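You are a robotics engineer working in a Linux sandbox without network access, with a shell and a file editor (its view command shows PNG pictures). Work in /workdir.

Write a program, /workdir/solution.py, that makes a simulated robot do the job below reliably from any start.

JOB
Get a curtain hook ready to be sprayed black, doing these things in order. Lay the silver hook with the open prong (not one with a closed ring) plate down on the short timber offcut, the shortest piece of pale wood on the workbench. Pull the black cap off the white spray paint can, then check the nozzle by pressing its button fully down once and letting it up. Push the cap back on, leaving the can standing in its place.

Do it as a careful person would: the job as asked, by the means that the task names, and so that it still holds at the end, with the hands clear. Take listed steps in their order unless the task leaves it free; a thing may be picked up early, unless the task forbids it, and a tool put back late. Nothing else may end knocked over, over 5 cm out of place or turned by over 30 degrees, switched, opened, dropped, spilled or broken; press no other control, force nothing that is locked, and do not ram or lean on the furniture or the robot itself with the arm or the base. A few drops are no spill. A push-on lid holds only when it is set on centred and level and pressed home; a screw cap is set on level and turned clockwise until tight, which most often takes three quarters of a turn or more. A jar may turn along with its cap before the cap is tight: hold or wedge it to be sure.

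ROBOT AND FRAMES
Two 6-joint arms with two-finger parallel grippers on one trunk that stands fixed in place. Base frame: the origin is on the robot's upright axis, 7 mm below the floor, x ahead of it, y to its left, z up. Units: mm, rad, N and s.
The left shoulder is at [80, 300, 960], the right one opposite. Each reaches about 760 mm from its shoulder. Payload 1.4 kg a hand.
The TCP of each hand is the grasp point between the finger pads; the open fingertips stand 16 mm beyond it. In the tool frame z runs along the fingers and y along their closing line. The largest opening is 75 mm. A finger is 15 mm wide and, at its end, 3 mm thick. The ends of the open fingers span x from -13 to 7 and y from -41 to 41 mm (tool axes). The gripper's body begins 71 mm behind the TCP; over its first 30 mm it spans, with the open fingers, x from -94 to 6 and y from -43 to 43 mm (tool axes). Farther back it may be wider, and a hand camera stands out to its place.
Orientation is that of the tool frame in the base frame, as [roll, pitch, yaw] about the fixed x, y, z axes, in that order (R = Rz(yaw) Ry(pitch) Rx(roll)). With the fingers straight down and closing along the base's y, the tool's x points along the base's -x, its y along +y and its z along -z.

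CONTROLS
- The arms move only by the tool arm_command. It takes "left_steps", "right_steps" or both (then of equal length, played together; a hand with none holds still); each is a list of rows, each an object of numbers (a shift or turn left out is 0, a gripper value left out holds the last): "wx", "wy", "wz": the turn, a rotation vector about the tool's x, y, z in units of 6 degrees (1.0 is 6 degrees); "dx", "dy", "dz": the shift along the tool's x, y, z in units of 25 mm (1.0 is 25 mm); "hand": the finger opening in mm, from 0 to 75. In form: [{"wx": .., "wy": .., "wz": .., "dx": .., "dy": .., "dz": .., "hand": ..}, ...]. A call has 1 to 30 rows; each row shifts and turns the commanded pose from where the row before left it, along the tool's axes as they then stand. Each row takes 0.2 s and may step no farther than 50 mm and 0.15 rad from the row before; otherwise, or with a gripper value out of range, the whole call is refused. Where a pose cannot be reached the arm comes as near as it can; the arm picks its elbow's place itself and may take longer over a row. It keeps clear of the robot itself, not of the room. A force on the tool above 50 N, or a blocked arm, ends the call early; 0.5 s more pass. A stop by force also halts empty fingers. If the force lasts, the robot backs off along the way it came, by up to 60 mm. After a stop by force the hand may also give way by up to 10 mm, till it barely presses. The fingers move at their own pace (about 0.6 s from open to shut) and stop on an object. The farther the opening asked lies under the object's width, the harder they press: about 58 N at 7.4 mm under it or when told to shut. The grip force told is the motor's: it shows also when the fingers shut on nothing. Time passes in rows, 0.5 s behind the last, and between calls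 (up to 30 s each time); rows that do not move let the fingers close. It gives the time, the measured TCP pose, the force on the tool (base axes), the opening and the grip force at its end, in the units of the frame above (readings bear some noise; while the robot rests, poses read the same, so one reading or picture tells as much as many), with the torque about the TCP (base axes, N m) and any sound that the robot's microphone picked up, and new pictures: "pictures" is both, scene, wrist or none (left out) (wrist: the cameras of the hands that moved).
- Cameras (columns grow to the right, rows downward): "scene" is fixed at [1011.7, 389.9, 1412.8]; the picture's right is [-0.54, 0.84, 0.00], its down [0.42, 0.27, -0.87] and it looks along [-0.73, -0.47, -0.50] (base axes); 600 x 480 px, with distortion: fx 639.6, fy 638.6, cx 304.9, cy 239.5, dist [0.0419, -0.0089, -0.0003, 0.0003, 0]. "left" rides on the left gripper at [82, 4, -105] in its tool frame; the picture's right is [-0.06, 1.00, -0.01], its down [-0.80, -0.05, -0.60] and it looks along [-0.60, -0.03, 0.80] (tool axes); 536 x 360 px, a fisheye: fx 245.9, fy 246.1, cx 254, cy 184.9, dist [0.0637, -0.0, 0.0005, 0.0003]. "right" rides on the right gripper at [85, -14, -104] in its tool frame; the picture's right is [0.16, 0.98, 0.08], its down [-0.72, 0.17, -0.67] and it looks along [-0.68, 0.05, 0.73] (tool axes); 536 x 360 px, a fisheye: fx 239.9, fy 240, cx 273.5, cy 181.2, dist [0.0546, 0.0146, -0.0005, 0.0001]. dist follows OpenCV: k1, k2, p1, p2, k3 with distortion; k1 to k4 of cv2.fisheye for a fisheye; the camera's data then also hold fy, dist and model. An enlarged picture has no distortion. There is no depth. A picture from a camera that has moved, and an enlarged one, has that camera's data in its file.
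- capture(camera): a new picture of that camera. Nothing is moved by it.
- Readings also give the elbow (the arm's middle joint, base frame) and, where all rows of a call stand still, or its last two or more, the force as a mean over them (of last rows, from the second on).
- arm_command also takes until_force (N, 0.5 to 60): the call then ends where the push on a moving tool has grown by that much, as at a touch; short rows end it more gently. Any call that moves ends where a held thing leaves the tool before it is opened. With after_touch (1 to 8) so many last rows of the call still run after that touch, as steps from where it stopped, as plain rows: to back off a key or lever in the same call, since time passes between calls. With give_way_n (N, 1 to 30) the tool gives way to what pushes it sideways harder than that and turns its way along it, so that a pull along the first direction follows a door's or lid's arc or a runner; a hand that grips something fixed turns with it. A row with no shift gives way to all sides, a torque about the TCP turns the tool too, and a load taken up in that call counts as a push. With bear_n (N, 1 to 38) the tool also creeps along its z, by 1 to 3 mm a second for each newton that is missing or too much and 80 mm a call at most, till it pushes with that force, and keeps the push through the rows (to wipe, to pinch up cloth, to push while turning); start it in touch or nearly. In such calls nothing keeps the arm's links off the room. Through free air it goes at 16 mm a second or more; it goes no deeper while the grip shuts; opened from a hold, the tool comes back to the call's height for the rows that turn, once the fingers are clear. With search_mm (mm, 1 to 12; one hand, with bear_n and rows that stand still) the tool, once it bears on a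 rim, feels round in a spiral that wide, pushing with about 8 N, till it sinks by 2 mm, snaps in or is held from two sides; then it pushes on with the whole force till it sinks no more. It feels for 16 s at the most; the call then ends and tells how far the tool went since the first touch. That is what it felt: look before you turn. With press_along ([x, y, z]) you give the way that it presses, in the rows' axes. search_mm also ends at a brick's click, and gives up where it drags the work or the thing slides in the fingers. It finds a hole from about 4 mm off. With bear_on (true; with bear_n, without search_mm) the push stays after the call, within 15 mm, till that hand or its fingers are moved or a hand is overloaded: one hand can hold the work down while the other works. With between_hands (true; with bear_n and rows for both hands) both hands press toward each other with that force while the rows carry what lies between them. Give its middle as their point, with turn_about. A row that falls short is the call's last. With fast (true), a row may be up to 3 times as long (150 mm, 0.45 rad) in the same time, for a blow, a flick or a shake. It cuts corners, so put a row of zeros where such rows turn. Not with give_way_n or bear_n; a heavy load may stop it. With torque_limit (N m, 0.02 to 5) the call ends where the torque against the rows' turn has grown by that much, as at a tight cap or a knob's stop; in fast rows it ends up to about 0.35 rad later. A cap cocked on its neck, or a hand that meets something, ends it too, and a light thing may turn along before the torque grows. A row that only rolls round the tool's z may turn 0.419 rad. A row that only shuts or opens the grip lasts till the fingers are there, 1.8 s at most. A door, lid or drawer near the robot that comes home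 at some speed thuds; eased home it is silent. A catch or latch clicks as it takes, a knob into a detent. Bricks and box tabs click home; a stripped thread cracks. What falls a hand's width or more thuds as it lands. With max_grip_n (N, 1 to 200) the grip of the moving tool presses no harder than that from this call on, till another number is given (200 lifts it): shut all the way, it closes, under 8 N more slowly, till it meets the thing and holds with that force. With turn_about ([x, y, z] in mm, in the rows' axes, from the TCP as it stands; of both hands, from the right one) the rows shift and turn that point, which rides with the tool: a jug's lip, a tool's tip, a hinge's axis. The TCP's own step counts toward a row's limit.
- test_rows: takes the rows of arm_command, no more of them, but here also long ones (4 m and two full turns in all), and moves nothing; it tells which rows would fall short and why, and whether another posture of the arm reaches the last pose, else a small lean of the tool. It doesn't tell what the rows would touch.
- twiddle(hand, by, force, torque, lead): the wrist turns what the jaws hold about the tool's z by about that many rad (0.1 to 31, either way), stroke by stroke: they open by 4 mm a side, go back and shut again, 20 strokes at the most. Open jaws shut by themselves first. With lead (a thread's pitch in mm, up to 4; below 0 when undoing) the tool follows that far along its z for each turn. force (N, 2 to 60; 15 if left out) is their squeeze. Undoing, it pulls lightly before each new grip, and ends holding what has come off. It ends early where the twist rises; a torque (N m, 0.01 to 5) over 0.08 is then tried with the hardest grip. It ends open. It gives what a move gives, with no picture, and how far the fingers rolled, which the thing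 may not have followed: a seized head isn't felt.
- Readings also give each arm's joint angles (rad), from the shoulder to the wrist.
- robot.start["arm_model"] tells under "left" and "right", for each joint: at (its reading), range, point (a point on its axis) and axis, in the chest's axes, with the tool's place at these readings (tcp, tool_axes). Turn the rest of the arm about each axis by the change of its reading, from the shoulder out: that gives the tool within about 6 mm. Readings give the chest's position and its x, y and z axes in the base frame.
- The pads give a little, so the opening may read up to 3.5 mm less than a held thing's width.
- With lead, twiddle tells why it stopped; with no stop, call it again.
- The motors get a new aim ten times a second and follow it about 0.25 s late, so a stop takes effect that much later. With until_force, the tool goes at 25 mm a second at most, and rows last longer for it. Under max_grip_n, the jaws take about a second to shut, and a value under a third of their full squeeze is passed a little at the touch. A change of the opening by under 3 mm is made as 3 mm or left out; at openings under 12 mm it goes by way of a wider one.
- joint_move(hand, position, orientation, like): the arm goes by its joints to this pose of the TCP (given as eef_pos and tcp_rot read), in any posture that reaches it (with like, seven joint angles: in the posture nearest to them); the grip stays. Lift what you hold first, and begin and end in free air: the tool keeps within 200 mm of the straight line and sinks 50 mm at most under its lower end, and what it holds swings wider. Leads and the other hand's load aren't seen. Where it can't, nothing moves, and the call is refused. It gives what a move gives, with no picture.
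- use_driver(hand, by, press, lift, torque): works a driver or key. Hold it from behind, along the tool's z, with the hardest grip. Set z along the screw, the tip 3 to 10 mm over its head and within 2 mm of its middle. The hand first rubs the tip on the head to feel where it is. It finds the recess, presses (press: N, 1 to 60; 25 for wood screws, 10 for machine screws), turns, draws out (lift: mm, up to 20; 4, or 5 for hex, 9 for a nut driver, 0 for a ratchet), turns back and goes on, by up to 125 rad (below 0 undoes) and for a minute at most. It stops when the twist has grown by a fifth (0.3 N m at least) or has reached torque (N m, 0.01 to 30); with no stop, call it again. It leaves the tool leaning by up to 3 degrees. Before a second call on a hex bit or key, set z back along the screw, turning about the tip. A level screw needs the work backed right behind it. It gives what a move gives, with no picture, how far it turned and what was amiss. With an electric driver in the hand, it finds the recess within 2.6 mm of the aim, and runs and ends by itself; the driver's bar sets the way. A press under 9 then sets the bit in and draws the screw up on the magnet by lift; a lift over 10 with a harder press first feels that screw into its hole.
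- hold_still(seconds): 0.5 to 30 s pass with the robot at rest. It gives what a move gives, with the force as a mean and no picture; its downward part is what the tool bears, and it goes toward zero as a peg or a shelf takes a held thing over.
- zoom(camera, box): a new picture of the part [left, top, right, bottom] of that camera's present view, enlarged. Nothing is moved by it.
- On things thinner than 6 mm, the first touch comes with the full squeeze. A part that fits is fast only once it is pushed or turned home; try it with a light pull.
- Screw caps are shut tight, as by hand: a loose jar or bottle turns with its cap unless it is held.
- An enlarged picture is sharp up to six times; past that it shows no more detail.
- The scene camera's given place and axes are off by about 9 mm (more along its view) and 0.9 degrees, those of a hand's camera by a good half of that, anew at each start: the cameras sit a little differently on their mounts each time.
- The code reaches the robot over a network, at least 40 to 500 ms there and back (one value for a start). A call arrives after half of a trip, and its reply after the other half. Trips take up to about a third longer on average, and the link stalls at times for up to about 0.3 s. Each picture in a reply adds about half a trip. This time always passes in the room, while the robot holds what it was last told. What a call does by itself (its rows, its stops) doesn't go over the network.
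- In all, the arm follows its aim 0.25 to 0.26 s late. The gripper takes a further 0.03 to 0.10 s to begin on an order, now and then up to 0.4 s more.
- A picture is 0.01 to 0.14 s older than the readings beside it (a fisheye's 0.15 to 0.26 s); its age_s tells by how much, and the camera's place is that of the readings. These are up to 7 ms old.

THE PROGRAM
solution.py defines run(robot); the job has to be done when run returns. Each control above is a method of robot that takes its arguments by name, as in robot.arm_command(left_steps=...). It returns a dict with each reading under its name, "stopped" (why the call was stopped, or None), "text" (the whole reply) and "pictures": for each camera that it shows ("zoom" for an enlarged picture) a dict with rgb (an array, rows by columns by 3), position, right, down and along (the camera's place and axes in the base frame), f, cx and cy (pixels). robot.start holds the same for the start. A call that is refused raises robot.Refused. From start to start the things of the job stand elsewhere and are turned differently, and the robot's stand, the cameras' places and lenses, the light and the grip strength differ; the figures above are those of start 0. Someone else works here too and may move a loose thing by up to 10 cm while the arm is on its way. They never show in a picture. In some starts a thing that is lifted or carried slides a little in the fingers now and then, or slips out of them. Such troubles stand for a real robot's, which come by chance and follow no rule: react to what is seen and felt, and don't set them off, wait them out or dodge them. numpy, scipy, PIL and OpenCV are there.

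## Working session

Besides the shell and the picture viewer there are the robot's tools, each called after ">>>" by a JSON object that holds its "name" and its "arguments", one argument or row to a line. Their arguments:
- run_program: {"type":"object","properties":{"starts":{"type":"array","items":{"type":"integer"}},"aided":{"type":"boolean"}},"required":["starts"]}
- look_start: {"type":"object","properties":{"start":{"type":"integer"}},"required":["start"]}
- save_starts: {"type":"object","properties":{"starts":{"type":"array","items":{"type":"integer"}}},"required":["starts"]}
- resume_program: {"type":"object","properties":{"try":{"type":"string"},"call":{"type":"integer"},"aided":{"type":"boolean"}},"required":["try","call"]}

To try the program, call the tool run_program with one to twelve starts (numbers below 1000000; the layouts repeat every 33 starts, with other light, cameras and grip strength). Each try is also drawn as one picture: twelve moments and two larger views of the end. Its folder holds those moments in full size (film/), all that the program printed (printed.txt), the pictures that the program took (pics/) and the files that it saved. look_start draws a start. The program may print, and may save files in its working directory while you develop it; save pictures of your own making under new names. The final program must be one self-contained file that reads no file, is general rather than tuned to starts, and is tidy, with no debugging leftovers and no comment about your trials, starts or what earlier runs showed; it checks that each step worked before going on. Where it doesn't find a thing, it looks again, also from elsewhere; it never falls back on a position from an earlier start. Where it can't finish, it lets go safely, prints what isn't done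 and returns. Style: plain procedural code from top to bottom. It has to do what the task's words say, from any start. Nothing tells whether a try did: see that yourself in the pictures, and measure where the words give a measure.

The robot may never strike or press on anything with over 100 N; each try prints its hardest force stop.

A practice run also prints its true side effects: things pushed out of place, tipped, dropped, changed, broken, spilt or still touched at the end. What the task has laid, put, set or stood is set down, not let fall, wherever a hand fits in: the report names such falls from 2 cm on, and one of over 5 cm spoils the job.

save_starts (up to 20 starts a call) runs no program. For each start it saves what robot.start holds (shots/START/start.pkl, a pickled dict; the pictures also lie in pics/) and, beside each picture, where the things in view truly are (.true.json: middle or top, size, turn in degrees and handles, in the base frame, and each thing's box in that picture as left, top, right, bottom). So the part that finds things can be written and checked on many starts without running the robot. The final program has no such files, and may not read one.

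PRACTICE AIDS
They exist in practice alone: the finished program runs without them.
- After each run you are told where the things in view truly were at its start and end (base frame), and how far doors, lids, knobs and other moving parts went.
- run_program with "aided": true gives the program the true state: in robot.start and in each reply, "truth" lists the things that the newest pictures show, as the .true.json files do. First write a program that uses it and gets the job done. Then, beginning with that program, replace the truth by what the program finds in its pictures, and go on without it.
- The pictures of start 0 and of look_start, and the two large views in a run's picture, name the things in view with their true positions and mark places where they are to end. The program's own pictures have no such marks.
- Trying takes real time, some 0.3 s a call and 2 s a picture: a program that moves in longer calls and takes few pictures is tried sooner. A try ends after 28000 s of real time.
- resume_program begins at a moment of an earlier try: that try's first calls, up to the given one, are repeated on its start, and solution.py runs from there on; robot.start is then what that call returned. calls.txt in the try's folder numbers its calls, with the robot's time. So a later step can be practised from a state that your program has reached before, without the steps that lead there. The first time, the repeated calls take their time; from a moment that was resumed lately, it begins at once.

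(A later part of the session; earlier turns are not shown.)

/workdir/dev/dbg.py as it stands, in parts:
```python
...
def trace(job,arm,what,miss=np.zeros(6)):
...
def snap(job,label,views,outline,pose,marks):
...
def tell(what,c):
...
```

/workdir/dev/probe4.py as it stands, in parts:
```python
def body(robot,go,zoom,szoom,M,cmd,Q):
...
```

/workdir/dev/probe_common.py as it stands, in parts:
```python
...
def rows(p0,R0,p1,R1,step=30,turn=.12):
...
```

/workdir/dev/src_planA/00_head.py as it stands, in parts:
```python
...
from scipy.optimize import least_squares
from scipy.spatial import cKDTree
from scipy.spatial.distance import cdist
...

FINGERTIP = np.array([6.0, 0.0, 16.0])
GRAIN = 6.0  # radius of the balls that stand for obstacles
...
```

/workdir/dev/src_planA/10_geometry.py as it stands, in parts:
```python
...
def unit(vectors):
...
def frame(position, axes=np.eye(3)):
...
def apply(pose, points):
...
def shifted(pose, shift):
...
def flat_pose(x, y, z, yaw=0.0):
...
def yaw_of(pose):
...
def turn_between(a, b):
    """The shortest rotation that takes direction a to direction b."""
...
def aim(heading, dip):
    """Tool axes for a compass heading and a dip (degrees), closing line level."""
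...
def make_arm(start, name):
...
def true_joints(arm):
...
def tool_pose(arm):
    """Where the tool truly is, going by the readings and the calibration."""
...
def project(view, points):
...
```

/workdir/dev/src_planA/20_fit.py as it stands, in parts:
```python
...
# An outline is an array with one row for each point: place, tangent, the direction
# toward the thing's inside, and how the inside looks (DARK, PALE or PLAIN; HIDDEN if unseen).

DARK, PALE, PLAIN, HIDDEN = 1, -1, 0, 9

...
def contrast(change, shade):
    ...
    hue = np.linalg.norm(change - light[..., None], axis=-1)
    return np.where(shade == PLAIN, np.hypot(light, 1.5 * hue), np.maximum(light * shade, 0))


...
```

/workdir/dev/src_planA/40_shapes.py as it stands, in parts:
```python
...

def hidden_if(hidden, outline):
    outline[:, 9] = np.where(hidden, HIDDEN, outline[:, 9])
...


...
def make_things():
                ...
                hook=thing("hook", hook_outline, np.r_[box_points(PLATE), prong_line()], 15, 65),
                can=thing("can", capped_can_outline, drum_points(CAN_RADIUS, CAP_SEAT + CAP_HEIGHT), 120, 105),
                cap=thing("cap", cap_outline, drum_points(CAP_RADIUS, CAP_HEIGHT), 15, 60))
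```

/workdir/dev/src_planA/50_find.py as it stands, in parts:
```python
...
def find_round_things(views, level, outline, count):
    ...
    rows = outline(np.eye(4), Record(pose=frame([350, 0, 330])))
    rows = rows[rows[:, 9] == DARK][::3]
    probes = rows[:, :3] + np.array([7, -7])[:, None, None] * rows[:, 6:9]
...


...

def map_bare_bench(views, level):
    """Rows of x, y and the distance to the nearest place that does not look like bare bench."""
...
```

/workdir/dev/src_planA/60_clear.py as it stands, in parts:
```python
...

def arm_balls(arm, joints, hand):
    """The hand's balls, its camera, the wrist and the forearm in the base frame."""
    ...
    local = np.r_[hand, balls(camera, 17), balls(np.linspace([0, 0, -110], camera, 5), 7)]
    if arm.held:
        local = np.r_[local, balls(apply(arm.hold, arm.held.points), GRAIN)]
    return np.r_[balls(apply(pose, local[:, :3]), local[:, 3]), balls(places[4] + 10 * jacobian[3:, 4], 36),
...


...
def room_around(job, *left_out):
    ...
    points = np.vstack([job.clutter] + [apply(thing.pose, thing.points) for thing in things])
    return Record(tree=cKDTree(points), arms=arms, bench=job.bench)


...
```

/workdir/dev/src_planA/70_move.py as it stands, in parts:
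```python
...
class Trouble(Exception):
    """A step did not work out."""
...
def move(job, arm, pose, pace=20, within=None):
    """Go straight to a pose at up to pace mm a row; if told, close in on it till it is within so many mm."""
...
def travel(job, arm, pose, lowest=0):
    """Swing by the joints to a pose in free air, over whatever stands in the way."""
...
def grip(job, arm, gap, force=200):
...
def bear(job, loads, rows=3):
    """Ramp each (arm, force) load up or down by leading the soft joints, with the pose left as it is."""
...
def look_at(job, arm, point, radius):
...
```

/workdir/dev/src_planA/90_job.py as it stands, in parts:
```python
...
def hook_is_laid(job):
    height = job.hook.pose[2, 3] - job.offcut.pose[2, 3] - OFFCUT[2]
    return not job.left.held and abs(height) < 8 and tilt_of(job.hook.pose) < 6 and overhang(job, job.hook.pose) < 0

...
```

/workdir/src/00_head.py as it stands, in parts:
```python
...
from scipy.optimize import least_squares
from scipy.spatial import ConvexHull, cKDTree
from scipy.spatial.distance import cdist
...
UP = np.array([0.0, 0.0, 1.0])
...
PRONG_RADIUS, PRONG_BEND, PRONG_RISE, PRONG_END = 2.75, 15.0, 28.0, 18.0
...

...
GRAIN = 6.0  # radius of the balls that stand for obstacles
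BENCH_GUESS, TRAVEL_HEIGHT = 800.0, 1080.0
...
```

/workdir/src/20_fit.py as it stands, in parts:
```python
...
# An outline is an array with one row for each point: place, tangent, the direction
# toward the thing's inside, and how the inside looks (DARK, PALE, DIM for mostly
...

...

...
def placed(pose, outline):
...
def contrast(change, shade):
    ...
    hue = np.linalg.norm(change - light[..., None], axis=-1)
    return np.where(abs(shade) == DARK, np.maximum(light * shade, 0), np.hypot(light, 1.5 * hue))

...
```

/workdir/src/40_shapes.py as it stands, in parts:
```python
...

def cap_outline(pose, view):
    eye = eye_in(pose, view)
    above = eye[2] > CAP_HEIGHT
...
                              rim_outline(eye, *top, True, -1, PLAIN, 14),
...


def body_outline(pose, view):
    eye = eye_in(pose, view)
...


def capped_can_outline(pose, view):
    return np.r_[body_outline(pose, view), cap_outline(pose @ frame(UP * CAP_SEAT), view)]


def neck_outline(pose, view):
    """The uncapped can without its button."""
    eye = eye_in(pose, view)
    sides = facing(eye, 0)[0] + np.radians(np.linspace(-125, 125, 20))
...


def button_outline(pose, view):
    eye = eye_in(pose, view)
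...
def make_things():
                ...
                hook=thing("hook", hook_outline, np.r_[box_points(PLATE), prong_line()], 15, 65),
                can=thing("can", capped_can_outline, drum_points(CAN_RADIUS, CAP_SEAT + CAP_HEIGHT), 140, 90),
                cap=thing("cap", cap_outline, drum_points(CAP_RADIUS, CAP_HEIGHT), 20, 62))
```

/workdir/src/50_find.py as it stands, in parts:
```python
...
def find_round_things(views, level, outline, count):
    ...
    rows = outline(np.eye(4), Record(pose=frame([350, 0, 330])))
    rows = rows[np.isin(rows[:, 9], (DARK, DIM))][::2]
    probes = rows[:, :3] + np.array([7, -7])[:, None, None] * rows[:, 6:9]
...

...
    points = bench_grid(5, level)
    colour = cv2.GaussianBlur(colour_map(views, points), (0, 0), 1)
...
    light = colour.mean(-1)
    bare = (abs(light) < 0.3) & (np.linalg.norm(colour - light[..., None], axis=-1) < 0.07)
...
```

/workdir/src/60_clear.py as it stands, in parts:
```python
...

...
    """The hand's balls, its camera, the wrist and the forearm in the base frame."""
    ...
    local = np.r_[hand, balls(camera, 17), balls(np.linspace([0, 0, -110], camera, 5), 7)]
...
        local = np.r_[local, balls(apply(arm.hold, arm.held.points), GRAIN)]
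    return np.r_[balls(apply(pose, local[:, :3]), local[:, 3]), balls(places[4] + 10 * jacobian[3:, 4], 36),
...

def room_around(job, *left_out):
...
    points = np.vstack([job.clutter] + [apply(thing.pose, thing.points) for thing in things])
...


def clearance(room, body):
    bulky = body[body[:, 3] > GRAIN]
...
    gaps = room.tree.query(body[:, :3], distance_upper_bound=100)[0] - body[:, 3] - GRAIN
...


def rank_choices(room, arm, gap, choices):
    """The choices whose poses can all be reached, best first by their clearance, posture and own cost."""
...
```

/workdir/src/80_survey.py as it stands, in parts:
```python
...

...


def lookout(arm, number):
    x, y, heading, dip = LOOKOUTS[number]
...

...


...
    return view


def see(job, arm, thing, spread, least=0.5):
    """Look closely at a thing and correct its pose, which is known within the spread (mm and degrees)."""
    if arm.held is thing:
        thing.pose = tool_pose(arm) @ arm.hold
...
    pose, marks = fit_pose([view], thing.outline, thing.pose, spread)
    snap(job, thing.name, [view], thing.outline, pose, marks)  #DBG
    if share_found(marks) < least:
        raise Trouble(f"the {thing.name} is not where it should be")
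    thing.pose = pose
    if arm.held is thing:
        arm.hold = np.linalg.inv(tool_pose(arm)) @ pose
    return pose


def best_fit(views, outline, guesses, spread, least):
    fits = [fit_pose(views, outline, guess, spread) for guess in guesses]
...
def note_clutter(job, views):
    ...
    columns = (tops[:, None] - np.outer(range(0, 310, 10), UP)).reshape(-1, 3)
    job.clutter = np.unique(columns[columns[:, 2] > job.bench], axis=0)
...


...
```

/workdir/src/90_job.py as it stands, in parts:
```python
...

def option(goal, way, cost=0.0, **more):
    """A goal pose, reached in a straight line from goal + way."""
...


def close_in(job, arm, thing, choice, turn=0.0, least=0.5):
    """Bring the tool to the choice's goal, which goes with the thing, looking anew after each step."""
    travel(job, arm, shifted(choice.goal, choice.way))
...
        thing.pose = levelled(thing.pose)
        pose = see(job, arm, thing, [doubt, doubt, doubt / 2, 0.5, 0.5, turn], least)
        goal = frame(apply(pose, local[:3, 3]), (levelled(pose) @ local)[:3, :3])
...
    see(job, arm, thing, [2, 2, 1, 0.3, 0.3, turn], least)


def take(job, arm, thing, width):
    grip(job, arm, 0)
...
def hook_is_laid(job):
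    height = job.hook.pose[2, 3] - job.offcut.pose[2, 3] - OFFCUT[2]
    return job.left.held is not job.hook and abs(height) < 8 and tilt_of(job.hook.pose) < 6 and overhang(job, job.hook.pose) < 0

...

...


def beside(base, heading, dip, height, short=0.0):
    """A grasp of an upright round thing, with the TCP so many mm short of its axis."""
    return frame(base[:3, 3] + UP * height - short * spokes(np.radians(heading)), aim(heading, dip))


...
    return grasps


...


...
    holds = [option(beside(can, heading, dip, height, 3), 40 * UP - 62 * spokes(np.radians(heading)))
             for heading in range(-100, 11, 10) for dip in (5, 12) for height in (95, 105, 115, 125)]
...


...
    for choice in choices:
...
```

```bash
cd /workdir && cp -r src dev/src_planA && python3 - <<'E'
def sub(p,a,b):
    s=open(p).read();assert a in s,(p,a);open(p,'w').write(s.replace(a,b))
def between(p,a,b,new):
    s=open(p).read();i=s.index(a);j=s.index(b,i) if b else len(s);open(p,'w').write(s[:i]+new+s[j:])
between('src/00_head.py','CAN_RADIUS, BAND_LOW','FINGERTIP','''CAN_RADIUS, BAND_LOW, BAND_HIGH, LABEL_TOP = 33.0, 37.0, 62.5, 150.0
DOME_FOOT, DOME_KNEE, DOME_TOP = (30.8, 158.0), (26.5, 167.5), (14.9, 178.8)  # radius, height
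BUTTON_RADIUS, BUTTON_FOOT, BUTTON_TOP, BUTTON_TRAVEL = 7.45, 183.6, 194.4, 4.0
CAP_SEAT, CAP_HEIGHT, CAP_RADIUS = 156.7, 46.7, 32.4
CAP_RIM, CAP_KNEE, CAP_TOP = (CAP_RADIUS, 0.0), (31.85, 43.7), (29.7, CAP_HEIGHT)

''')
sub('src/00_head.py','FINGERTIP = np.array([6.0, 0.0, 16.0])','FINGERTIP = np.array([5.5, 0.0, 15.7])')
sub('src/20_fit.py','(DARK, PALE or PLAIN; HIDDEN if unseen).','(DARK, PALE, DIM for mostly\n# dark, or PLAIN for anyhow; HIDDEN if unseen).')
sub('src/20_fit.py','DARK, PALE, PLAIN, HIDDEN = 1, -1, 0, 9','DARK, PALE, DIM, PLAIN, HIDDEN = 1, -1, 2, 0, 9')
sub('src/20_fit.py','np.where(shade == PLAIN, np.hypot(light, 1.5 * hue), np.maximum(light * shade, 0))','np.where(abs(shade) == DARK, np.maximum(light * shade, 0), np.hypot(light, 1.5 * hue))')
sub('src/50_find.py','rows[rows[:, 9] == DARK][::3]','rows[np.isin(rows[:, 9], (DARK, DIM))][::2]')
between('src/40_shapes.py','def hidden_if','def button_outline','''def cap_outline(pose, view):
    eye = eye_in(pose, view)
    above = eye[2] > CAP_HEIGHT
    top = CAP_TOP if np.hypot(eye[0], eye[1]) > CAP_RADIUS + 0.7 * (CAP_HEIGHT - eye[2]) else CAP_KNEE
    return placed(pose, np.r_[wall_outline(eye, CAP_RIM, CAP_KNEE, DIM, 10),
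                              rim_outline(eye, *CAP_RIM, True, 1, DARK, 18),
                              rim_outline(eye, *top, True, -1, PLAIN, 14),
                              rim_outline(eye, *top, False, -1, DIM if above else HIDDEN, 14)])


def body_outline(pose, view):
    eye = eye_in(pose, view)
    return placed(pose, np.r_[wall_outline(eye, (CAN_RADIUS, BAND_LOW), (CAN_RADIUS, BAND_HIGH), DIM, 4),
                              wall_outline(eye, (CAN_RADIUS, BAND_HIGH), (CAN_RADIUS, LABEL_TOP + 5), PLAIN, 16),
                              rim_outline(eye, CAN_RADIUS, BAND_LOW, True, 1, DARK, 12),
                              rim_outline(eye, CAN_RADIUS, BAND_HIGH, True, -1, DARK, 12),
                              rim_outline(eye, CAN_RADIUS, LABEL_TOP, True, 1, PLAIN, 14)])


def capped_can_outline(pose, view):
    return np.r_[body_outline(pose, view), cap_outline(pose @ frame(UP * CAP_SEAT), view)]


def neck_outline(pose, view):
    """The uncapped can without its button."""
    eye = eye_in(pose, view)
    sides = facing(eye, 0)[0] + np.radians(np.linspace(-125, 125, 20))
    dome = np.r_[wall_outline(eye, DOME_FOOT, DOME_KNEE, PLAIN, 6),
                 arc_outline(UP * DOME_TOP[1], DOME_TOP[0], sides, None, PLAIN)]
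    return np.r_[body_outline(pose, view), placed(pose, dome)]


''')
sub('src/40_shapes.py','CAP_SEAT + CAP_HEIGHT), 120, 105)','CAP_SEAT + CAP_HEIGHT), 140, 90)')
sub('src/40_shapes.py','CAP_HEIGHT), 15, 60)','CAP_HEIGHT), 20, 62)')
between('src/50_find.py','def map_bare_bench',None,'''def map_bench(views, level):
    """The bench top's edges (rows a, b, c with ax + by + c < 0 inside), and bare spots (x, y, free radius)."""
    points = bench_grid(5, level)
    colour = cv2.GaussianBlur(colour_map(views, points), (0, 0), 1)
    middle = (abs(points[..., 0] - 520) < 70) & (abs(points[..., 1]) < 500)
    colour -= np.median(colour[middle], 0)
    light = colour.mean(-1)
    bare = (abs(light) < 0.3) & (np.linalg.norm(colour - light[..., None], axis=-1) < 0.07)
    free = 5 * ndimage.distance_transform_edt(np.pad(bare, 1))[1:-1, 1:-1]
    patches = ndimage.label(free > 15)[0]
    top = np.isin(patches, patches[middle & (free > 15)])
    return ConvexHull(points[top, :2]).equations - [0, 0, 15], np.dstack([points[..., :2], free * top])[::4, ::4].reshape(-1, 3)
''')
sub('src/00_head.py','import cKDTree','import ConvexHull, cKDTree')
sub('src/60_clear.py','arms=arms, bench=job.bench)','arms=arms, bench=job.bench, edges=job.edges)')
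between('src/60_clear.py','def clearance','def rank_choices','''def clearance(room, body):
    bulky = body[body[:, 3] > GRAIN]
    off_bench = np.maximum(bulky[:, 2] - room.bench, (bulky[:, :2] @ room.edges[:, :2].T + room.edges[:, 2]).max(1) - 15)
    gaps = room.tree.query(body[:, :3], distance_upper_bound=100)[0] - body[:, 3] - GRAIN
    return min([gaps.min(), (off_bench - bulky[:, 3]).min()] + [gap_between(body, other) for other in room.arms])


''')
sub('src/80_survey.py','''    job.clutter = np.unique(columns[columns[:, 2] > job.bench], axis=0)
''','''    job.clutter = np.unique(columns[columns[:, 2] > job.bench], axis=0)
    edges, job.spots = map_bench(views, job.bench)
    job.edges = edges[edges[:, 0] < -0.97]
''')
between('src/80_survey.py','def see(','def best_fit','''def hide_behind(view, body, point):
    """Mark as unseen what those balls cover that are nearer than the point."""
    distances = np.linalg.norm(body[:, :3] - view.pose[:3, 3], axis=1)
    near = distances < np.linalg.norm(point - view.pose[:3, 3])
    for pixel, size in zip(project(view, body[near, :3]), view.focal[0] * (body[near, 3] + 2) / distances[near]):
        cv2.circle(view.clear, np.clip(pixel, -9999, 9999).astype(int).tolist(), int(size), 0, -1)


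def close_up(job, arm, thing):
    """An enlarged picture of a thing, without what the other arm or the hand's load hides."""
    middle, other = apply(thing.pose, thing.middle), job.arms[1 - arm.index]
    view = look_at(job, arm, middle, thing.radius)
    hide_behind(view, arm_balls(other, true_joints(other), hand_balls(other.gap), other.held is not thing), middle)
    if arm.held and arm.held is not thing:
        hide_behind(view, balls(apply(tool_pose(arm) @ arm.hold, arm.held.points), GRAIN), middle)
    return view


def see(job, arm, thing, spread, least=0.5):
    """Look closely at a thing and correct its pose, which is known within the spread (mm and degrees)."""
    if arm.held is thing:
        thing.pose = tool_pose(arm) @ arm.hold
    view = close_up(job, arm, thing)
    pose, marks = fit_pose([view], thing.outline, thing.pose, spread)
    snap(job, thing.name, [view], thing.outline, pose, marks)  #DBG
    if share_found(marks) < least:
        raise Trouble(f"the {thing.name} is not where it should be")
    thing.pose = pose
    if arm.held is thing:
        arm.hold = np.linalg.inv(tool_pose(arm)) @ pose
    return pose


''')
sub('src/60_clear.py','def arm_balls(arm, joints, hand):','def arm_balls(arm, joints, hand, loaded=True):')
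sub('src/60_clear.py','    if arm.held:\n','    if arm.held and loaded:\n')
between('src/60_clear.py','def room_around','def clearance','''def room_around(job, *left_out):
    """What an arm has to keep clear of; the arms and things that are named are left out, as are the arms' loads."""
    names = [part.name for part in left_out]
    names += [arm.held.name for arm in job.arms if arm.held and arm.name in names]
    things = [thing for thing in job.things if thing.pose is not None and thing.name not in names]
    arms = [arm_balls(arm, true_joints(arm), hand_balls(arm.gap), False) for arm in job.arms if arm.name not in names]
    points = np.vstack([job.clutter] + [apply(thing.pose, thing.points) for thing in things])
    return Record(tree=cKDTree(points), arms=arms, bench=job.bench, edges=job.edges)


''')
between('src/90_job.py','def option','def take','''def option(goal, way, cost=0.0, **more):
    """A goal pose, reached in a straight line from goal + way."""
    poses = [shifted(goal, share * way) for share in np.linspace(0, 1, int(np.linalg.norm(way) / 40) + 2)]
    return Record(goal=goal, way=way, cost=cost, poses=poses, **more)


def close_in(job, arm, thing, choice, turn=0.0, least=0.5):
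    """Bring the tool to the choice's goal, which goes with the thing, looking anew after each step."""
    travel(job, arm, shifted(choice.goal, choice.way))
    local, length = np.linalg.inv(levelled(thing.pose)) @ choice.goal, np.linalg.norm(choice.way)
    for doubt, rest in ((7, min(length, 75)), (2.5, min(0.6 * length, 45)), (2, min(0.25 * length, 20)), (2, 0)):
        thing.pose = levelled(thing.pose)
        pose = see(job, arm, thing, [doubt, doubt, doubt / 2, 0.5, 0.5, turn], least)
        goal = frame(apply(pose, local[:3, 3]), (levelled(pose) @ local)[:3, :3])
        move(job, arm, shifted(goal, rest * unit(choice.way)), 12, 1.5)
    see(job, arm, thing, [2, 2, 1, 0.3, 0.3, turn], least)


''')
between('src/90_job.py','def beside',None,'''def bearing(arm, point):
    return np.degrees(np.arctan2(point[1] - arm.points[0, 1], point[0] - arm.points[0, 0]))


def beside(base, heading, dip, height, short=0.0):
    """A grasp of an upright round thing, with the TCP so many mm short of its axis."""
    return frame(base[:3, 3] + UP * height - short * spokes(np.radians(heading)), aim(heading, dip))


def cap_grasps(cap, lift):
    """Grasps of the upright cap, the steeper the better, from which it can be lifted."""
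    grasps = [option(beside(cap, heading, dip, 29), lift * UP - 55 * aim(heading, dip)[:, 2], abs(dip - 65) / 5)
              for heading in range(-90, 91, 10) for dip in (30, 35, 40, 45, 50, 55, 60, 70)]
    for grasp in grasps:
        grasp.poses.append(shifted(grasp.goal, CAP_LIFT * UP))
    return grasps


def overlap(hold, grasp):
    """A cost for hands whose headings are so alike that one hides the cap from the other."""
    return max(85 - heading_of(grasp) + heading_of(hold), 0) ** 2 / 60


def hold_can(job):
    """Steady the can with the left hand, in a way that leaves the right hand room at its top."""
    arm, can, room = job.left, levelled(job.can.pose), room_around(job, job.left, job.right, job.can)
    holds = [option(beside(can, heading, dip, height, 3), 40 * UP - 62 * spokes(np.radians(heading)))
             for heading in range(-100, 11, 10) for dip in (5, 12) for height in (95, 105, 115, 125)]
    grasps = rank_choices(room, job.right, 75, cap_grasps(shifted(can, CAP_SEAT * UP), 0))[:40]
    hold = min(rank_choices(room, arm, 75, holds), key=lambda hold: hold.cost + min(
        grasp.cost + crowding(gap_between(hold.bodies[0], grasp.bodies[0])) + overlap(hold.goal, grasp.goal)
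        for grasp in grasps))
    tell("hold", hold)  #DBG
    grip(job, arm, 75)
    close_in(job, arm, job.can, hold)
    take(job, arm, job.can, 2 * CAN_RADIUS)


def best_at_can(job, gap, choices):
    """The best choice for the right hand at the top of the can that the left hand holds."""
    for choice in choices:
        choice.cost += overlap(tool_pose(job.left), choice.goal)
    return rank_choices(room_around(job, job.right, job.can), job.right, gap, choices)[0]


def pull_cap(job):
    left, right, can, cap = job.left, job.right, job.can, job.cap
    grasp = best_at_can(job, 75, cap_grasps(shifted(can.pose, CAP_SEAT * UP), 0))
    tell("pull", grasp)  #DBG
    grip(job, right, 75)
    close_in(job, right, can, grasp)
    cap.pose = can.pose @ frame(CAP_SEAT * UP)
    take(job, right, cap, 2 * CAP_RADIUS)
    seated = tool_pose(right)
    for force in range(3, 32, 2):
        bear(job, [(left, -(force + 3) * UP), (right, force * (UP + 0.1 * unit(grasp.way * [1, 1, 0])))])
        trace(job, left, "pull %d" % force); trace(job, right, "pull")  #DBG
        if tool_pose(right)[2, 3] > seated[2, 3] + 15:
            break
    print("popped at", force)  #DBG
    right.push, can.outline = np.zeros(6), bare_can_outline
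    move(job, right, shifted(seated, CAP_LIFT * UP), 12, 3)
    bear(job, [(left, 0 * UP)])
    see(job, right, cap, [2, 2, 2, 3, 3, 0])
    see(job, right, can, [2, 2, 2, 0.5, 0.5, 0], 0.4)


def cap_places(arm, point, way, cost):
    """Ways to bring the held cap upright to a point."""
    turn = bearing(arm, point) - heading_of(np.linalg.inv(arm.hold))
    return [option(flat_pose(*point, np.radians(turn + aside)) @ np.linalg.inv(arm.hold), way, cost + abs(aside) / 15)
            for aside in range(-45, 46, 15)]


def park_cap(job):
    arm, places = job.right, []
    for x, y, free in job.spots[job.spots[:, 2] > 48]:
        distance = np.linalg.norm([x, y] - job.can.pose[:2, 3])
        if distance < 420 and y < 100:
            way = 140 * UP - 30 * spokes(np.radians(bearing(arm, [x, y])))
            places += cap_places(arm, [x, y, job.bench], way, max(85 - free, 0) / 3 + distance / 50)[::3]
    place = rank_choices(room_around(job, arm), arm, 75, places)[0]
    tell("park", place)  #DBG
    spot = (place.goal @ arm.hold)[:3, 3]
    travel(job, arm, shifted(place.goal, place.way))
    move(job, arm, shifted(place.goal, 0.25 * place.way))
    see(job, arm, job.cap, [3, 3, 3, 5, 5, 0])
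    set_down(job, arm, flat_pose(*spot, yaw_of(job.cap.pose)) @ np.linalg.inv(arm.hold))
    let_go(job, arm, 75, 0.4 * place.way)
    see(job, arm, job.cap, [3, 3, 2, 1, 1, 0])
    move(job, arm, shifted(place.goal, place.way))


def button_travel(job):
    """How far the button is down, and how far the fingertips are from its middle."""
    view = close_up(job, job.right, job.can)
    job.can.pose, _ = fit_pose([view], neck_outline, job.can.pose, [2, 2, 4, 0.5, 0.5, 0])
    button, marks = fit_pose([view], button_outline, shifted(job.can.pose, -2 * UP), [0.2, 0.2, 2, 0, 0, 0])
    snap(job, "button", [view], button_outline, button, marks)  #DBG
    tip = apply(np.linalg.inv(button) @ tool_pose(job.right), FINGERTIP)
    print("travel %.1f" % (job.can.pose[2, 3] - button[2, 3]), "tip", tip, job.right.force, tr(job)[1], job.reply.get("heard"))  #DBG
    return job.can.pose[2, 3] - button[2, 3], np.linalg.norm(tip[:2])


def press_button(job):
    arm, top = job.right, job.can.pose[:3, 3] + BUTTON_TOP * UP
    slants = [(aim(bearing(arm, top) + aside, dip), abs(dip - 75) / 3 + abs(aside) / 5)
              for aside in range(-30, 31, 10) for dip in range(27, 78, 3)]
    press = best_at_can(job, 0, [option(frame(top + 4 * UP - axes @ FINGERTIP, axes), 8 * UP - 18 * axes[:, 2], cost)
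                                 for axes, cost in slants])
    tell("press", press)  #DBG
    grip(job, arm, 0)
    close_in(job, arm, job.can, press, least=0.4)
    for force in (4, 8, 16, 20, 24, 28, 32):
        bear(job, [(arm, -force * UP)])
        if button_travel(job)[0] > 3.8:
            break
    job.tested = True
    bear(job, [(arm, 0 * UP)], 5)
    move(job, arm, shifted(tool_pose(arm), 1.5 * press.way), 12)
    button_travel(job)


def pick_cap(job):
    arm, cap = job.right, job.cap
    grasps = cap_grasps(cap.pose, 90)
    seat = apply(job.can.pose, CAP_SEAT * UP)
    for grasp in grasps:
        over = beside(frame(seat), bearing(arm, seat), dip_of(grasp.goal), 29 + CAP_LIFT)
        grasp.cost += 100 if reach(arm, over) is None else strain(reach(arm, over))
    grasp = rank_choices(room_around(job, arm, cap), arm, 75, grasps)[0]
    tell("pick cap", grasp)  #DBG
    grip(job, arm, 75)
    close_in(job, arm, cap, grasp)
    take(job, arm, cap, 2 * CAP_RADIUS)
    move(job, arm, shifted(tool_pose(arm), grasp.way), 15)
    see(job, arm, cap, [3, 3, 3, 5, 5, 0])


def push_cap_on(job):
    arm, can, cap = job.right, job.can, job.cap
    place = best_at_can(job, 75, cap_places(arm, apply(can.pose, CAP_SEAT * UP), CAP_LIFT * UP, 0))
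    tell("refit", place)  #DBG
    travel(job, arm, shifted(place.goal, place.way))
    for doubt, height in ((5, 42), (2, 26), (2, 13), (2, 6), (2, 0)):
        see(job, arm, cap, [doubt, doubt, doubt, doubt, doubt, 0])
        see(job, arm, can, [doubt, doubt, doubt, 0.3, 0.3, 0], 0.25)
        print("   rel", cap.pose[:3, 3] - apply(can.pose, CAP_SEAT * UP), tr(job))  #DBG
        goal = frame(apply(can.pose, (CAP_SEAT + height) * UP), turn_between(cap.pose[:3, 2], UP) @ cap.pose[:3, :3])
        move(job, arm, goal @ np.linalg.inv(arm.hold), 10, 1.2 if height else None)
    for force in range(3, 38, 3):
        heard = bear(job, [(arm, -force * UP)])
        see(job, arm, cap, [2, 2, 2, 2, 2, 0], 0.3); see(job, arm, can, [2, 2, 2, 0.3, 0.3, 0], 0.1)  #DBG
        trace(job, arm, "push %d" % force); print("    rel", cap.pose[:3, 3] - apply(can.pose, CAP_SEAT * UP), tr(job))  #DBG
        if heard:
            print("heard", heard, force)  #DBG
            break
    bear(job, [(arm, 0 * UP)], 5)
    let_go(job, arm, 75, -55 * tool_pose(arm)[:3, 2])
    can.outline, cap.pose, job.sealed = capped_can_outline, None, True
    see(job, arm, can, [2, 2, 2, 0.5, 0.5, 0])


def next_step(job):
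    if not hook_is_laid(job):
        return place_hook if job.left.held else pick_hook
    if job.sealed:
        return None
    if not job.left.held:
        return hold_can
    if job.right.held:
        return push_cap_on if job.tested else park_cap
    if job.cap.pose is None:
        return pull_cap
    return pick_cap if job.tested else press_button


def run(robot):
    left, right, things = make_arm(robot.start, "left"), make_arm(robot.start, "right"), make_things()
    job = Record(robot=robot, left=left, right=right, arms=[left, right], things=list(things.values()), **things)
    job.tested = job.sealed = False
    find_things(job, survey(job))
    travel(job, right, lookout(right, 0))
    while next_step(job):
        next_step(job)(job)
    travel(job, right, lookout(right, 0))
    let_go(job, left, 75, 40 * UP - 62 * spokes(np.radians(heading_of(tool_pose(left)))))
    travel(job, left, lookout(left, 1))
''')
sub('src/90_job.py','return not job.left.held and abs(height)','return job.left.held is not job.hook and abs(height)')
sub('src/80_survey.py','def lookout(','''def dip_of(pose):
    return np.degrees(np.arctan2(-pose[2, 2], -pose[2, 0]))


def lookout(''')
sub('src/00_head.py','GRAIN = 6.0','CAP_LIFT = 48.0  # takes the cap clear over the button\nGRAIN = 6.0')
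E
cat >> dev/dbg.py <<'E'
def tr(job):
    T=job.robot.truth
    return [(t["centre"], t["tilt"]) for t in map(T.get, ("spray paint can", "spray can cap")) if t], T.get("spray button", {}).get("now")
E
dev/build.sh
```

```text
(no output)
```

>>> {"name": "run_program", "arguments": {
  "starts": [31,12],
  "aided": true
}}

```text
start 31: the program ran to its end; ended at 351 s after 163 calls; force stops 0; side effects: spray can is still touched; picture: runs/014_start31/film.png
truly, at the start (base frame, mm): open hook middle [577.0, 197.0, 833.0], turned 150.0 degrees; timber offcut middle [540.0, 37.0, 829.0], turned 123.0 degrees; spray paint can middle [531.0, -137.0, 899.0], turned 102.0 degrees; glue bottle middle [555.0, -324.0, 897.0], turned 49.0 degrees; spray can cap middle [531.0, -137.0, 993.0], turned 102.0 degrees; pilot bit middle [684.0, -259.0, 867.0], turned -77.0 degrees; bit block middle [684.0, -259.0, 827.0], turned -77.0 degrees; long driver bit middle [694.0, -298.0, 857.0], turned -77.0 degrees; ring hook middle [734.0, 166.0, 820.0], turned -99.0 degrees; wood screw middle [657.0, -41.0, 813.0], turned -33.0 degrees; hook ring middle [756.0, 163.0, 815.0], turned to -7.0 degrees (shut -7.0, open 187.0); drill battery middle [760.0, -122.0, 839.0], turned -89.0 degrees; ring hook middle [747.0, 72.0, 820.0], turned -71.0 degrees; blue cordless drill middle [771.0, -122.0, 976.0], turned -89.0 degrees; drill battery middle [798.0, -452.0, 839.0], turned -131.0 degrees; wood screw middle [729.0, -32.0, 813.0], turned 168.0 degrees
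truly, at the end (base frame, mm): open hook middle [512.0, 78.0, 871.0], turned 123.0 degrees; timber offcut middle [540.0, 37.0, 829.0], turned 123.0 degrees; spray paint can middle [532.0, -137.0, 899.0], turned 101.0 degrees; spray button middle [532.0, -137.0, 999.0], slid to -0.0 (shut 0.0, open 4.0); spray can cap middle [463.0, -449.0, 831.0], turned 42.0 degrees; glue bottle middle [555.0, -324.0, 897.0], turned 49.0 degrees; wood screw middle [657.0, -41.0, 813.0], turned -33.0 degrees; pilot bit middle [684.0, -259.0, 867.0], turned -77.0 degrees; bit block middle [684.0, -259.0, 827.0], turned -77.0 degrees; long driver bit middle [694.0, -298.0, 857.0], turned -77.0 degrees; drill battery middle [760.0, -122.0, 839.0], turned -89.0 degrees; blue cordless drill middle [771.0, -122.0, 976.0], turned -89.0 degrees; wood screw middle [729.0, -32.0, 813.0], turned 168.0 degrees; blue drill direction switch middle [785.0, -127.0, 1007.0], slid to 5.0 (shut -5.0, open 5.0); blue drill lamp switch middle [802.0, -115.0, 891.0], slid to 0.0 (shut 0.0, open 13.0); blue drill trigger middle [807.0, -122.0, 984.0], slid to -0.0 (shut 0.0, open 9.0)
truly, parts that move: hook ring turns from -7 (shut) to 187 (open) degrees: -7 at the start, -7 to -7 on the way, -7 at the end; blue drill direction switch slides from -5 (shut) to 5 (open) mm: 5 at the start, 5 to 5 on the way, 5 at the end; blue drill lamp switch slides from 0 (shut) to 13 (open) mm: 0 at the start, 0 to 0 on the way, 0 at the end; blue drill speed switch slides from 0 (shut) to 13 (open) mm: 0 at the start, 0 to 0 on the way, 0 at the end; blue drill trigger slides from 0 (shut) to 9 (open) mm: -0 at the start, -0 to -0 on the way, -0 at the end; hook ring turns from -7 (shut) to 187 (open) degrees: -7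 at the start, -7 to -7 on the way, -7 at the end; hook ring turns from -7 (shut) to 187 (open) degrees: -7 at the start, -7 to -7 on the way, -7 at the end; hook ring turns from -7 (shut) to 187 (open) degrees: -7 at the start, -7 to -7 on the way, -7 at the end
3157 1280 661
popped at 11
travel -0.1 tip [ -8.6  -3.8 191.8] [2.4 0.5 3.8] -0.0 None
travel -0.1 tip [ -8.4  -3.8 191.6] [-2.  -0.4  5. ] -0.0 None
travel 0.6 tip [ -8.2  -3.7 191.4] [-5.  -1.9  9.8] 0.8 None
travel 2.0 tip [ -8.1  -3.6 191.3] [-0.9 -0.4 16.5] 2.1 click
travel 2.9 tip [ -8.3  -3.7 191.4] [-2.1 -0.8 18.4] 3.0 None
travel 3.9 tip [ -8.3  -3.7 191.4] [-0.1 -0.7 23.2] 4.0 None
travel 0.2 tip [-14.6  -8.5 226.5] [-4.1 -0.4 -3.4] -0.0 None
Traceback (most recent call last):
<run_path>.Trouble: the cap is not where it should be

cpu 39 calls 164

start 12: the program ran to its end; ended at 323 s after 155 calls; force stops 0; side effects: spray can is still touched; picture: runs/014_start12/film.png
truly, at the start (base frame, mm): open hook middle [583.0, 76.0, 823.0], turned -31.0 degrees; timber offcut middle [537.0, -43.0, 819.0], turned -172.0 degrees; spray paint can middle [556.0, -262.0, 889.0], turned 14.0 degrees; spray can cap middle [556.0, -262.0, 983.0], turned 14.0 degrees; glue bottle middle [533.0, -452.0, 887.0], turned -170.0 degrees; long driver bit middle [691.0, -383.0, 847.0], turned -104.0 degrees; pilot bit middle [701.0, -344.0, 857.0], turned -104.0 degrees; bit block middle [701.0, -344.0, 817.0], turned -104.0 degrees; ring hook middle [741.0, 128.0, 810.0], turned -90.0 degrees; drill battery middle [763.0, -161.0, 830.0], turned -88.0 degrees; wood screw middle [724.0, -76.0, 803.0], turned 43.0 degrees; hook ring middle [764.0, 128.0, 806.0], turned to -7.0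 degrees (shut -7.0, open 187.0); blue cordless drill middle [774.0, -161.0, 967.0], turned -88.0 degrees; blue drill direction switch middle [788.0, -165.0, 997.0], slid to 5.0 (shut -5.0, open 5.0); blue drill lamp switch middle [805.0, -153.0, 881.0], slid to 0.0 (shut 0.0, open 13.0); two-by-four middle [782.0, 493.0, 819.0], turned -93.0 degrees
truly, at the end (base frame, mm): open hook middle [538.0, -46.0, 861.0], turned 8.0 degrees; timber offcut middle [537.0, -43.0, 819.0], turned -172.0 degrees; spray paint can middle [557.0, -262.0, 889.0], turned 14.0 degrees; spray button middle [557.0, -262.0, 989.0], slid to -0.0 (shut 0.0, open 4.0); spray can cap middle [460.0, -362.0, 821.0], turned -69.0 degrees; glue bottle middle [533.0, -452.0, 887.0], turned -170.0 degrees; pilot bit middle [701.0, -344.0, 857.0], turned -104.0 degrees; bit block middle [701.0, -344.0, 817.0], turned -104.0 degrees; long driver bit middle [691.0, -383.0, 847.0], turned -104.0 degrees; drill battery middle [763.0, -161.0, 830.0], turned -88.0 degrees; blue cordless drill middle [774.0, -161.0, 967.0], turned -88.0 degrees; blue drill direction switch middle [788.0, -165.0, 997.0], slid to 5.0 (shut -5.0, open 5.0); blue drill lamp switch middle [805.0, -153.0, 881.0], slid to 0.0 (shut 0.0, open 13.0); wood screw middle [724.0, -76.0, 803.0], turned 43.0 degrees; blue drill trigger middle [810.0, -160.0, 975.0], slid to -0.0 (shut 0.0, open 9.0); blue drill speed switch middle [781.0, -161.0, 1076.0], slid to 0.0 (shut 0.0, open 13.0)
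truly, parts that move: hook ring turns from -7 (shut) to 187 (open) degrees: -7 at the start, -7 to -7 on the way, -7 at the end; blue drill direction switch slides from -5 (shut) to 5 (open) mm: 5 at the start, 5 to 5 on the way, 5 at the end; blue drill lamp switch slides from 0 (shut) to 13 (open) mm: 0 at the start, 0 to 0 on the way, 0 at the end; blue drill trigger slides from 0 (shut) to 9 (open) mm: -0 at the start, -0 to -0 on the way, -0 at the end; blue drill speed switch slides from 0 (shut) to 13 (open) mm: 0 at the start, 0 to 0 on the way, 0 at the end; hook ring turns from -7 (shut) to 187 (open) degrees: -7 at the start, -7 to -7 on the way, -7 at the end; hook ring turns from -7 (shut) to 187 (open) degrees: -7 at the start, -7 to -7 on the way, -7 at the end; hook ring turns from -7 (shut) to 187 (open) degrees: -7 at the start, -7 to -7 on the way, -7 at the end
7160 3089 2208
popped at 9
travel -0.1 tip [ -0.8  -0.1 194.7] [ 3.  -0.6  7.5] -0.0 None
travel -0.1 tip [ -0.8  -0.1 194.6] [ 1.6 -0.5  9.8] -0.0 None
travel 1.6 tip [ -0.6   0.  194.4] [ 1.5  0.1 15.9] 1.7 None
travel 2.5 tip [ -0.8  -0.  194.4] [-0.6 -0.2 18.2] 2.6 click
travel 3.4 tip [ -0.8  -0.  194.4] [-1.2 -0.1 21.3] 3.5 None
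travel 3.9 tip [ -0.8  -0.  194.4] [ 0.1 -0.  24.5] 4.0 None
travel -0.1 tip [-12.   -5.4 228. ] [-2.9  0.3 -1.5] -0.0 None
Traceback (most recent call last):
<run_path>.Trouble: the cap is not where it should be

cpu 39 calls 156
```

```bash
cd /workdir && sed -n '/plan park/,$p' runs/014_start31/trace.txt | grep -v "^  File\|^    [a-z~]" | cut -c1-150 | sed 's/miss \[0. 0. 0.\] \[0. 0. 0.\]//'; sed -n '/plan pick cap/,/Trace/p' runs/014_start12/trace.txt | cut -c1-150; python3 dev/mont.py 3 500 $(ls runs/014_start31/fit*button.jpg | sed -n '1p;6p') $(ls runs/014_start31/fit*.jpg | tail -1) $(ls runs/014_start12/fit*button.jpg | sed -n '1p;6p') $(ls runs/014_start12/fit*.jpg | tail -1) && echo ok
```

```text
   plan park [ 462.3 -440.7  837.8] heading -19 dip 54 clear 34 cost 6
   travel clear -2 legs 3
#111 244.9 r travel [ 431.8 -430.9  972.8] miss [2.1 0.1 5. ] [-0.4 -0.9  0.5] F [-3.7  1.1 -1.7] gap 66.4 56.2
#112 248.1 r move [ 455.6 -436.8  870.4] miss [-0.4 -1.5  2.5] [-0.3 -0.5 -0.3] F [ 0.1 -0.1  1.3] gap 66.4 55.8
   fit 22 cap [ 453.3 -436.   840.2] up [ 0.4 -0.3] yaw -59.0 share 1.00
#114 250.5 r move [ 461.2 -438.7  845.9] miss [ 0.8 -1.9  1.9] [-0.5 -0.7 -0. ] F [-0.3  1.3  1.5] gap 66.4 55.8
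#115 252.3 r move [ 461.5 -439.   834.3] miss [ 0.6 -1.6  0.5] [-0.3 -0.3  0. ] F [0.1 0.3 1.4] gap 66.4 55.7
#116 254.0 r move [ 464.1 -440.1  833.7] miss [-2.  -0.6 -3.9] [-0.1  0.4 -0. ] F [-1.4  0.7  3.4] gap 66.4 56.0
#117 255.9 r move [ 466.8 -441.3  833.8] miss [-4.7  0.7 -9. ] [0.2 1.2 0. ] F [-0.9  1.2  5.6] gap 66.4 55.7
#118 257.3 r move [ 467.  -441.9  833.8] miss [-0.3  0.5 -1. ] [0.1 0.1 0.1] F [-2.   1.3  2.9] gap 66.4 55.2
#119 259.0 r grip [ 467.1 -442.   833.2]  F [0.1 0.1 2.1] gap 75.0 0.1
#120 262.1 r move [ 455.5 -438.1  886.6] miss [0.2 0.1 2.6] [-0.  -0.2  0.1] F [ 0.1  0.3 -2.4] gap 75.0 0.0
   fit 23 cap [ 463.7 -441.7  806.1] up [-0.2  0. ] yaw -59.1 share 0.65
#122 265.4 r move [ 434.7 -431.2  975.2] miss [-0.7  0.4  2.6] [ 0.  -0.  -0.1] F [ 0.1  0.  -1.7] gap 75.0 0.0
   plan press [ 525.  -130.6 1023.3] heading 40 dip 57 clear 42 cost 10
#123 267.8 r grip [ 434.1 -431.   977.3]  F [-0.5  0.7 -2.3] gap 0.0 43.0
   travel clear 23 legs 3
#126 287.8 r travel [ 515.9 -135.1 1046.7] miss [ 1.6 -1.9 -0.3] [ 0.1  0.  -0.2] F [-1.  -0.2  0.3] gap 0.0 43.1
   fit 24 can [ 527.7 -128.1  808.5] up [ 0.4 -0.2] yaw -0.0 share 0.83
#128 289.6 r move [ 517.4 -136.7 1045.7] miss [ 1.5 -0.9  0.4] [-0.1 -0.1 -0.3] F [-6.7 -0.9 -3.2] gap 0.0 43.9
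#129 291.0 r move [ 517.8 -137.9 1045.6] miss [1.  0.3 0.5] [ 0.3 -0.   0.1] F [-2.  -0.3  0.9] gap 0.0 42.9
   fit 25 can [ 528.1 -129.   808.2] up [ 0.5 -0.2] yaw -0.0 share 0.86
#131 293.0 r move [ 522.  -136.4 1037.2] miss [ 0.3  0.4 -0.5] [0.1 0.1 0. ] F [-0.2  1.7  0.9] gap 0.0 43.2
   fit 26 can [ 528.7 -128.5  809.2] up [ 0.4 -0.2] yaw -0.0 share 0.80
#133 295.0 r move [ 525.9 -132.9 1025.8] miss [-0.5 -0.3  3.7] [ 0.1 -0.5 -0.2] F [-1.5 -0.9  0.6] gap 0.0 43.2
#134 296.4 r move [ 525.2 -132.4 1023.8] miss [ 0.1 -0.9  5.7] [ 0.1 -0.6 -0.2] F [ 0.2  0.4 -1.6] gap 0.0 43.6
#135 297.9 r move [ 525.1 -132.9 1031.3] miss [ 0.3 -0.4 -1.8] [-0.2  0.2 -0.1] F [ 0.2  0.6 -1.7] gap 0.0 43.5
   fit 27 can [ 527.8 -128.8  808. ] up [ 0.4 -0.3] yaw 0.0 share 0.81
#137 299.9 r move [ 526.  -132.1 1021.5] miss [ 0.4 -0.3  1. ] [0. 0. 0.] F [5.7 0.7 2.9] gap 0.0 42.9
   fit 28 can [ 528.3 -127.6  808.7] up [ 0.4 -0.2] yaw 0.0 share 0.80
   fit 29 button [ 528.6 -128.2  809.3] up [ 0.3 -0.3] yaw 0.0 share 0.84
travel -0.1 tip [ -8.6  -3.8 191.8] [2.4 0.5 3.8] -0.0 None
   fit 30 button [ 527.9 -128.5  808.5] up [ 0.5 -0.2] yaw 0.0 share 0.89
travel -0.1 tip [ -8.4  -3.8 191.6] [-2.  -0.4  5. ] -0.0 None
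   fit 31 button [ 525.6 -129.2  806.1] up [0.7 0. ] yaw -0.0 share 0.89
travel 0.6 tip [ -8.2  -3.7 191.4] [-5.  -1.9  9.8] 0.8 None
   fit 32 button [ 523.2 -130.   803.3] up [1.  0.1] yaw -0.0 share 0.94
travel 2.0 tip [ -8.1  -3.6 191.3] [-0.9 -0.4 16.5] 2.1 click
   fit 33 button [ 522.  -130.7  801.6] up [1.3 0.3] yaw -0.0 share 0.94
travel 2.9 tip [ -8.3  -3.7 191.4] [-2.1 -0.8 18.4] 3.0 None
   fit 34 button [ 519.8 -131.2  798.3] up [1.6 0.3] yaw -0.0 share 1.00
travel 3.9 tip [ -8.3  -3.7 191.4] [-0.1 -0.7 23.2] 4.0 None
#152 317.4 r move [ 513.5 -140.  1050.9] miss [-1.1 -1.7  4. ] [ 0.1 -0.  -0. ] F [-4.1 -0.4 -3.4] gap 0.0 42.8
   fit 35 button [ 523.1 -130.9  807.7] up [1.9 0.4] yaw -0.0 share 0.90
travel 0.2 tip [-14.6  -8.5 226.5] [-4.1 -0.4 -3.4] -0.0 None
   plan pick cap [ 463.7 -441.7  835.1] heading -50 dip 55 clear 34 cost 2
#154 322.1 r grip [ 513.4 -140.1 1051.2]  F [0.3 0.2 0.2] gap 74.8 0.1
   travel clear 26 legs 3
#158 344.3 r travel [ 443.7 -419.   971.2] miss [-0.3  1.5 -1. ] [-0.1  0.4  0.3] F [0.  0.3 0.9] gap 74.8 0.2
   fit 36 cap [ 467.5 -445.9  799.6] up [ 0.3 -0.3] yaw -59.1 share 0.59
#160 348.0 r move [ 459.2 -432.1  904.5] miss [-2.5 -0.8 -2.9] [-0.   0.4  0.3] F [-0.5  0.2  2.2] gap 74.8 0.0
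#161 349.5 r move [ 459.5 -432.8  904.2] miss [-2.8 -0.2 -2.6] [ 0.   0.4 -0.1] F [ 3.3  0.5 -0.6] gap 74.8 0.1
#162 350.9 r move [ 457.7 -433.6  902.4] miss [-1.   0.6 -0.8] [-0.   0.2 -0.1] F [ 0.2 -0.1 -0.8] gap 74.8 0.1
   fit 37 cap [ 468.  -446.   800.1] up [ 0.4 -0.3] yaw -59.1 share 0.45
Traceback (most recent call last):
<run_path>.Trouble: the cap is not where it should be

cpu 39 calls 164
   plan pick cap [ 457.2 -360.3  822.2] heading -40 dip 60 clear 28 cost 2
#150 302.5 r grip [ 540.2 -266.7 1041.6] miss [0. 0. 0.] [0. 0. 0.] F [1.3 0.7 1.2] gap 74.9 0.0
   travel clear 26 legs 3
#154 323.2 r travel [ 436.2 -343.8  957.7] miss [-0.   1.2  2.1] [0.1 0.1 0.6] F [-2.5  0.3  0.6] gap 74.9 0.1
   fit 37 cap [ 462.9 -362.3  790.3] up [-0.2  0.8] yaw -83.9 share 0.47
Traceback (most recent call last):
ok
```

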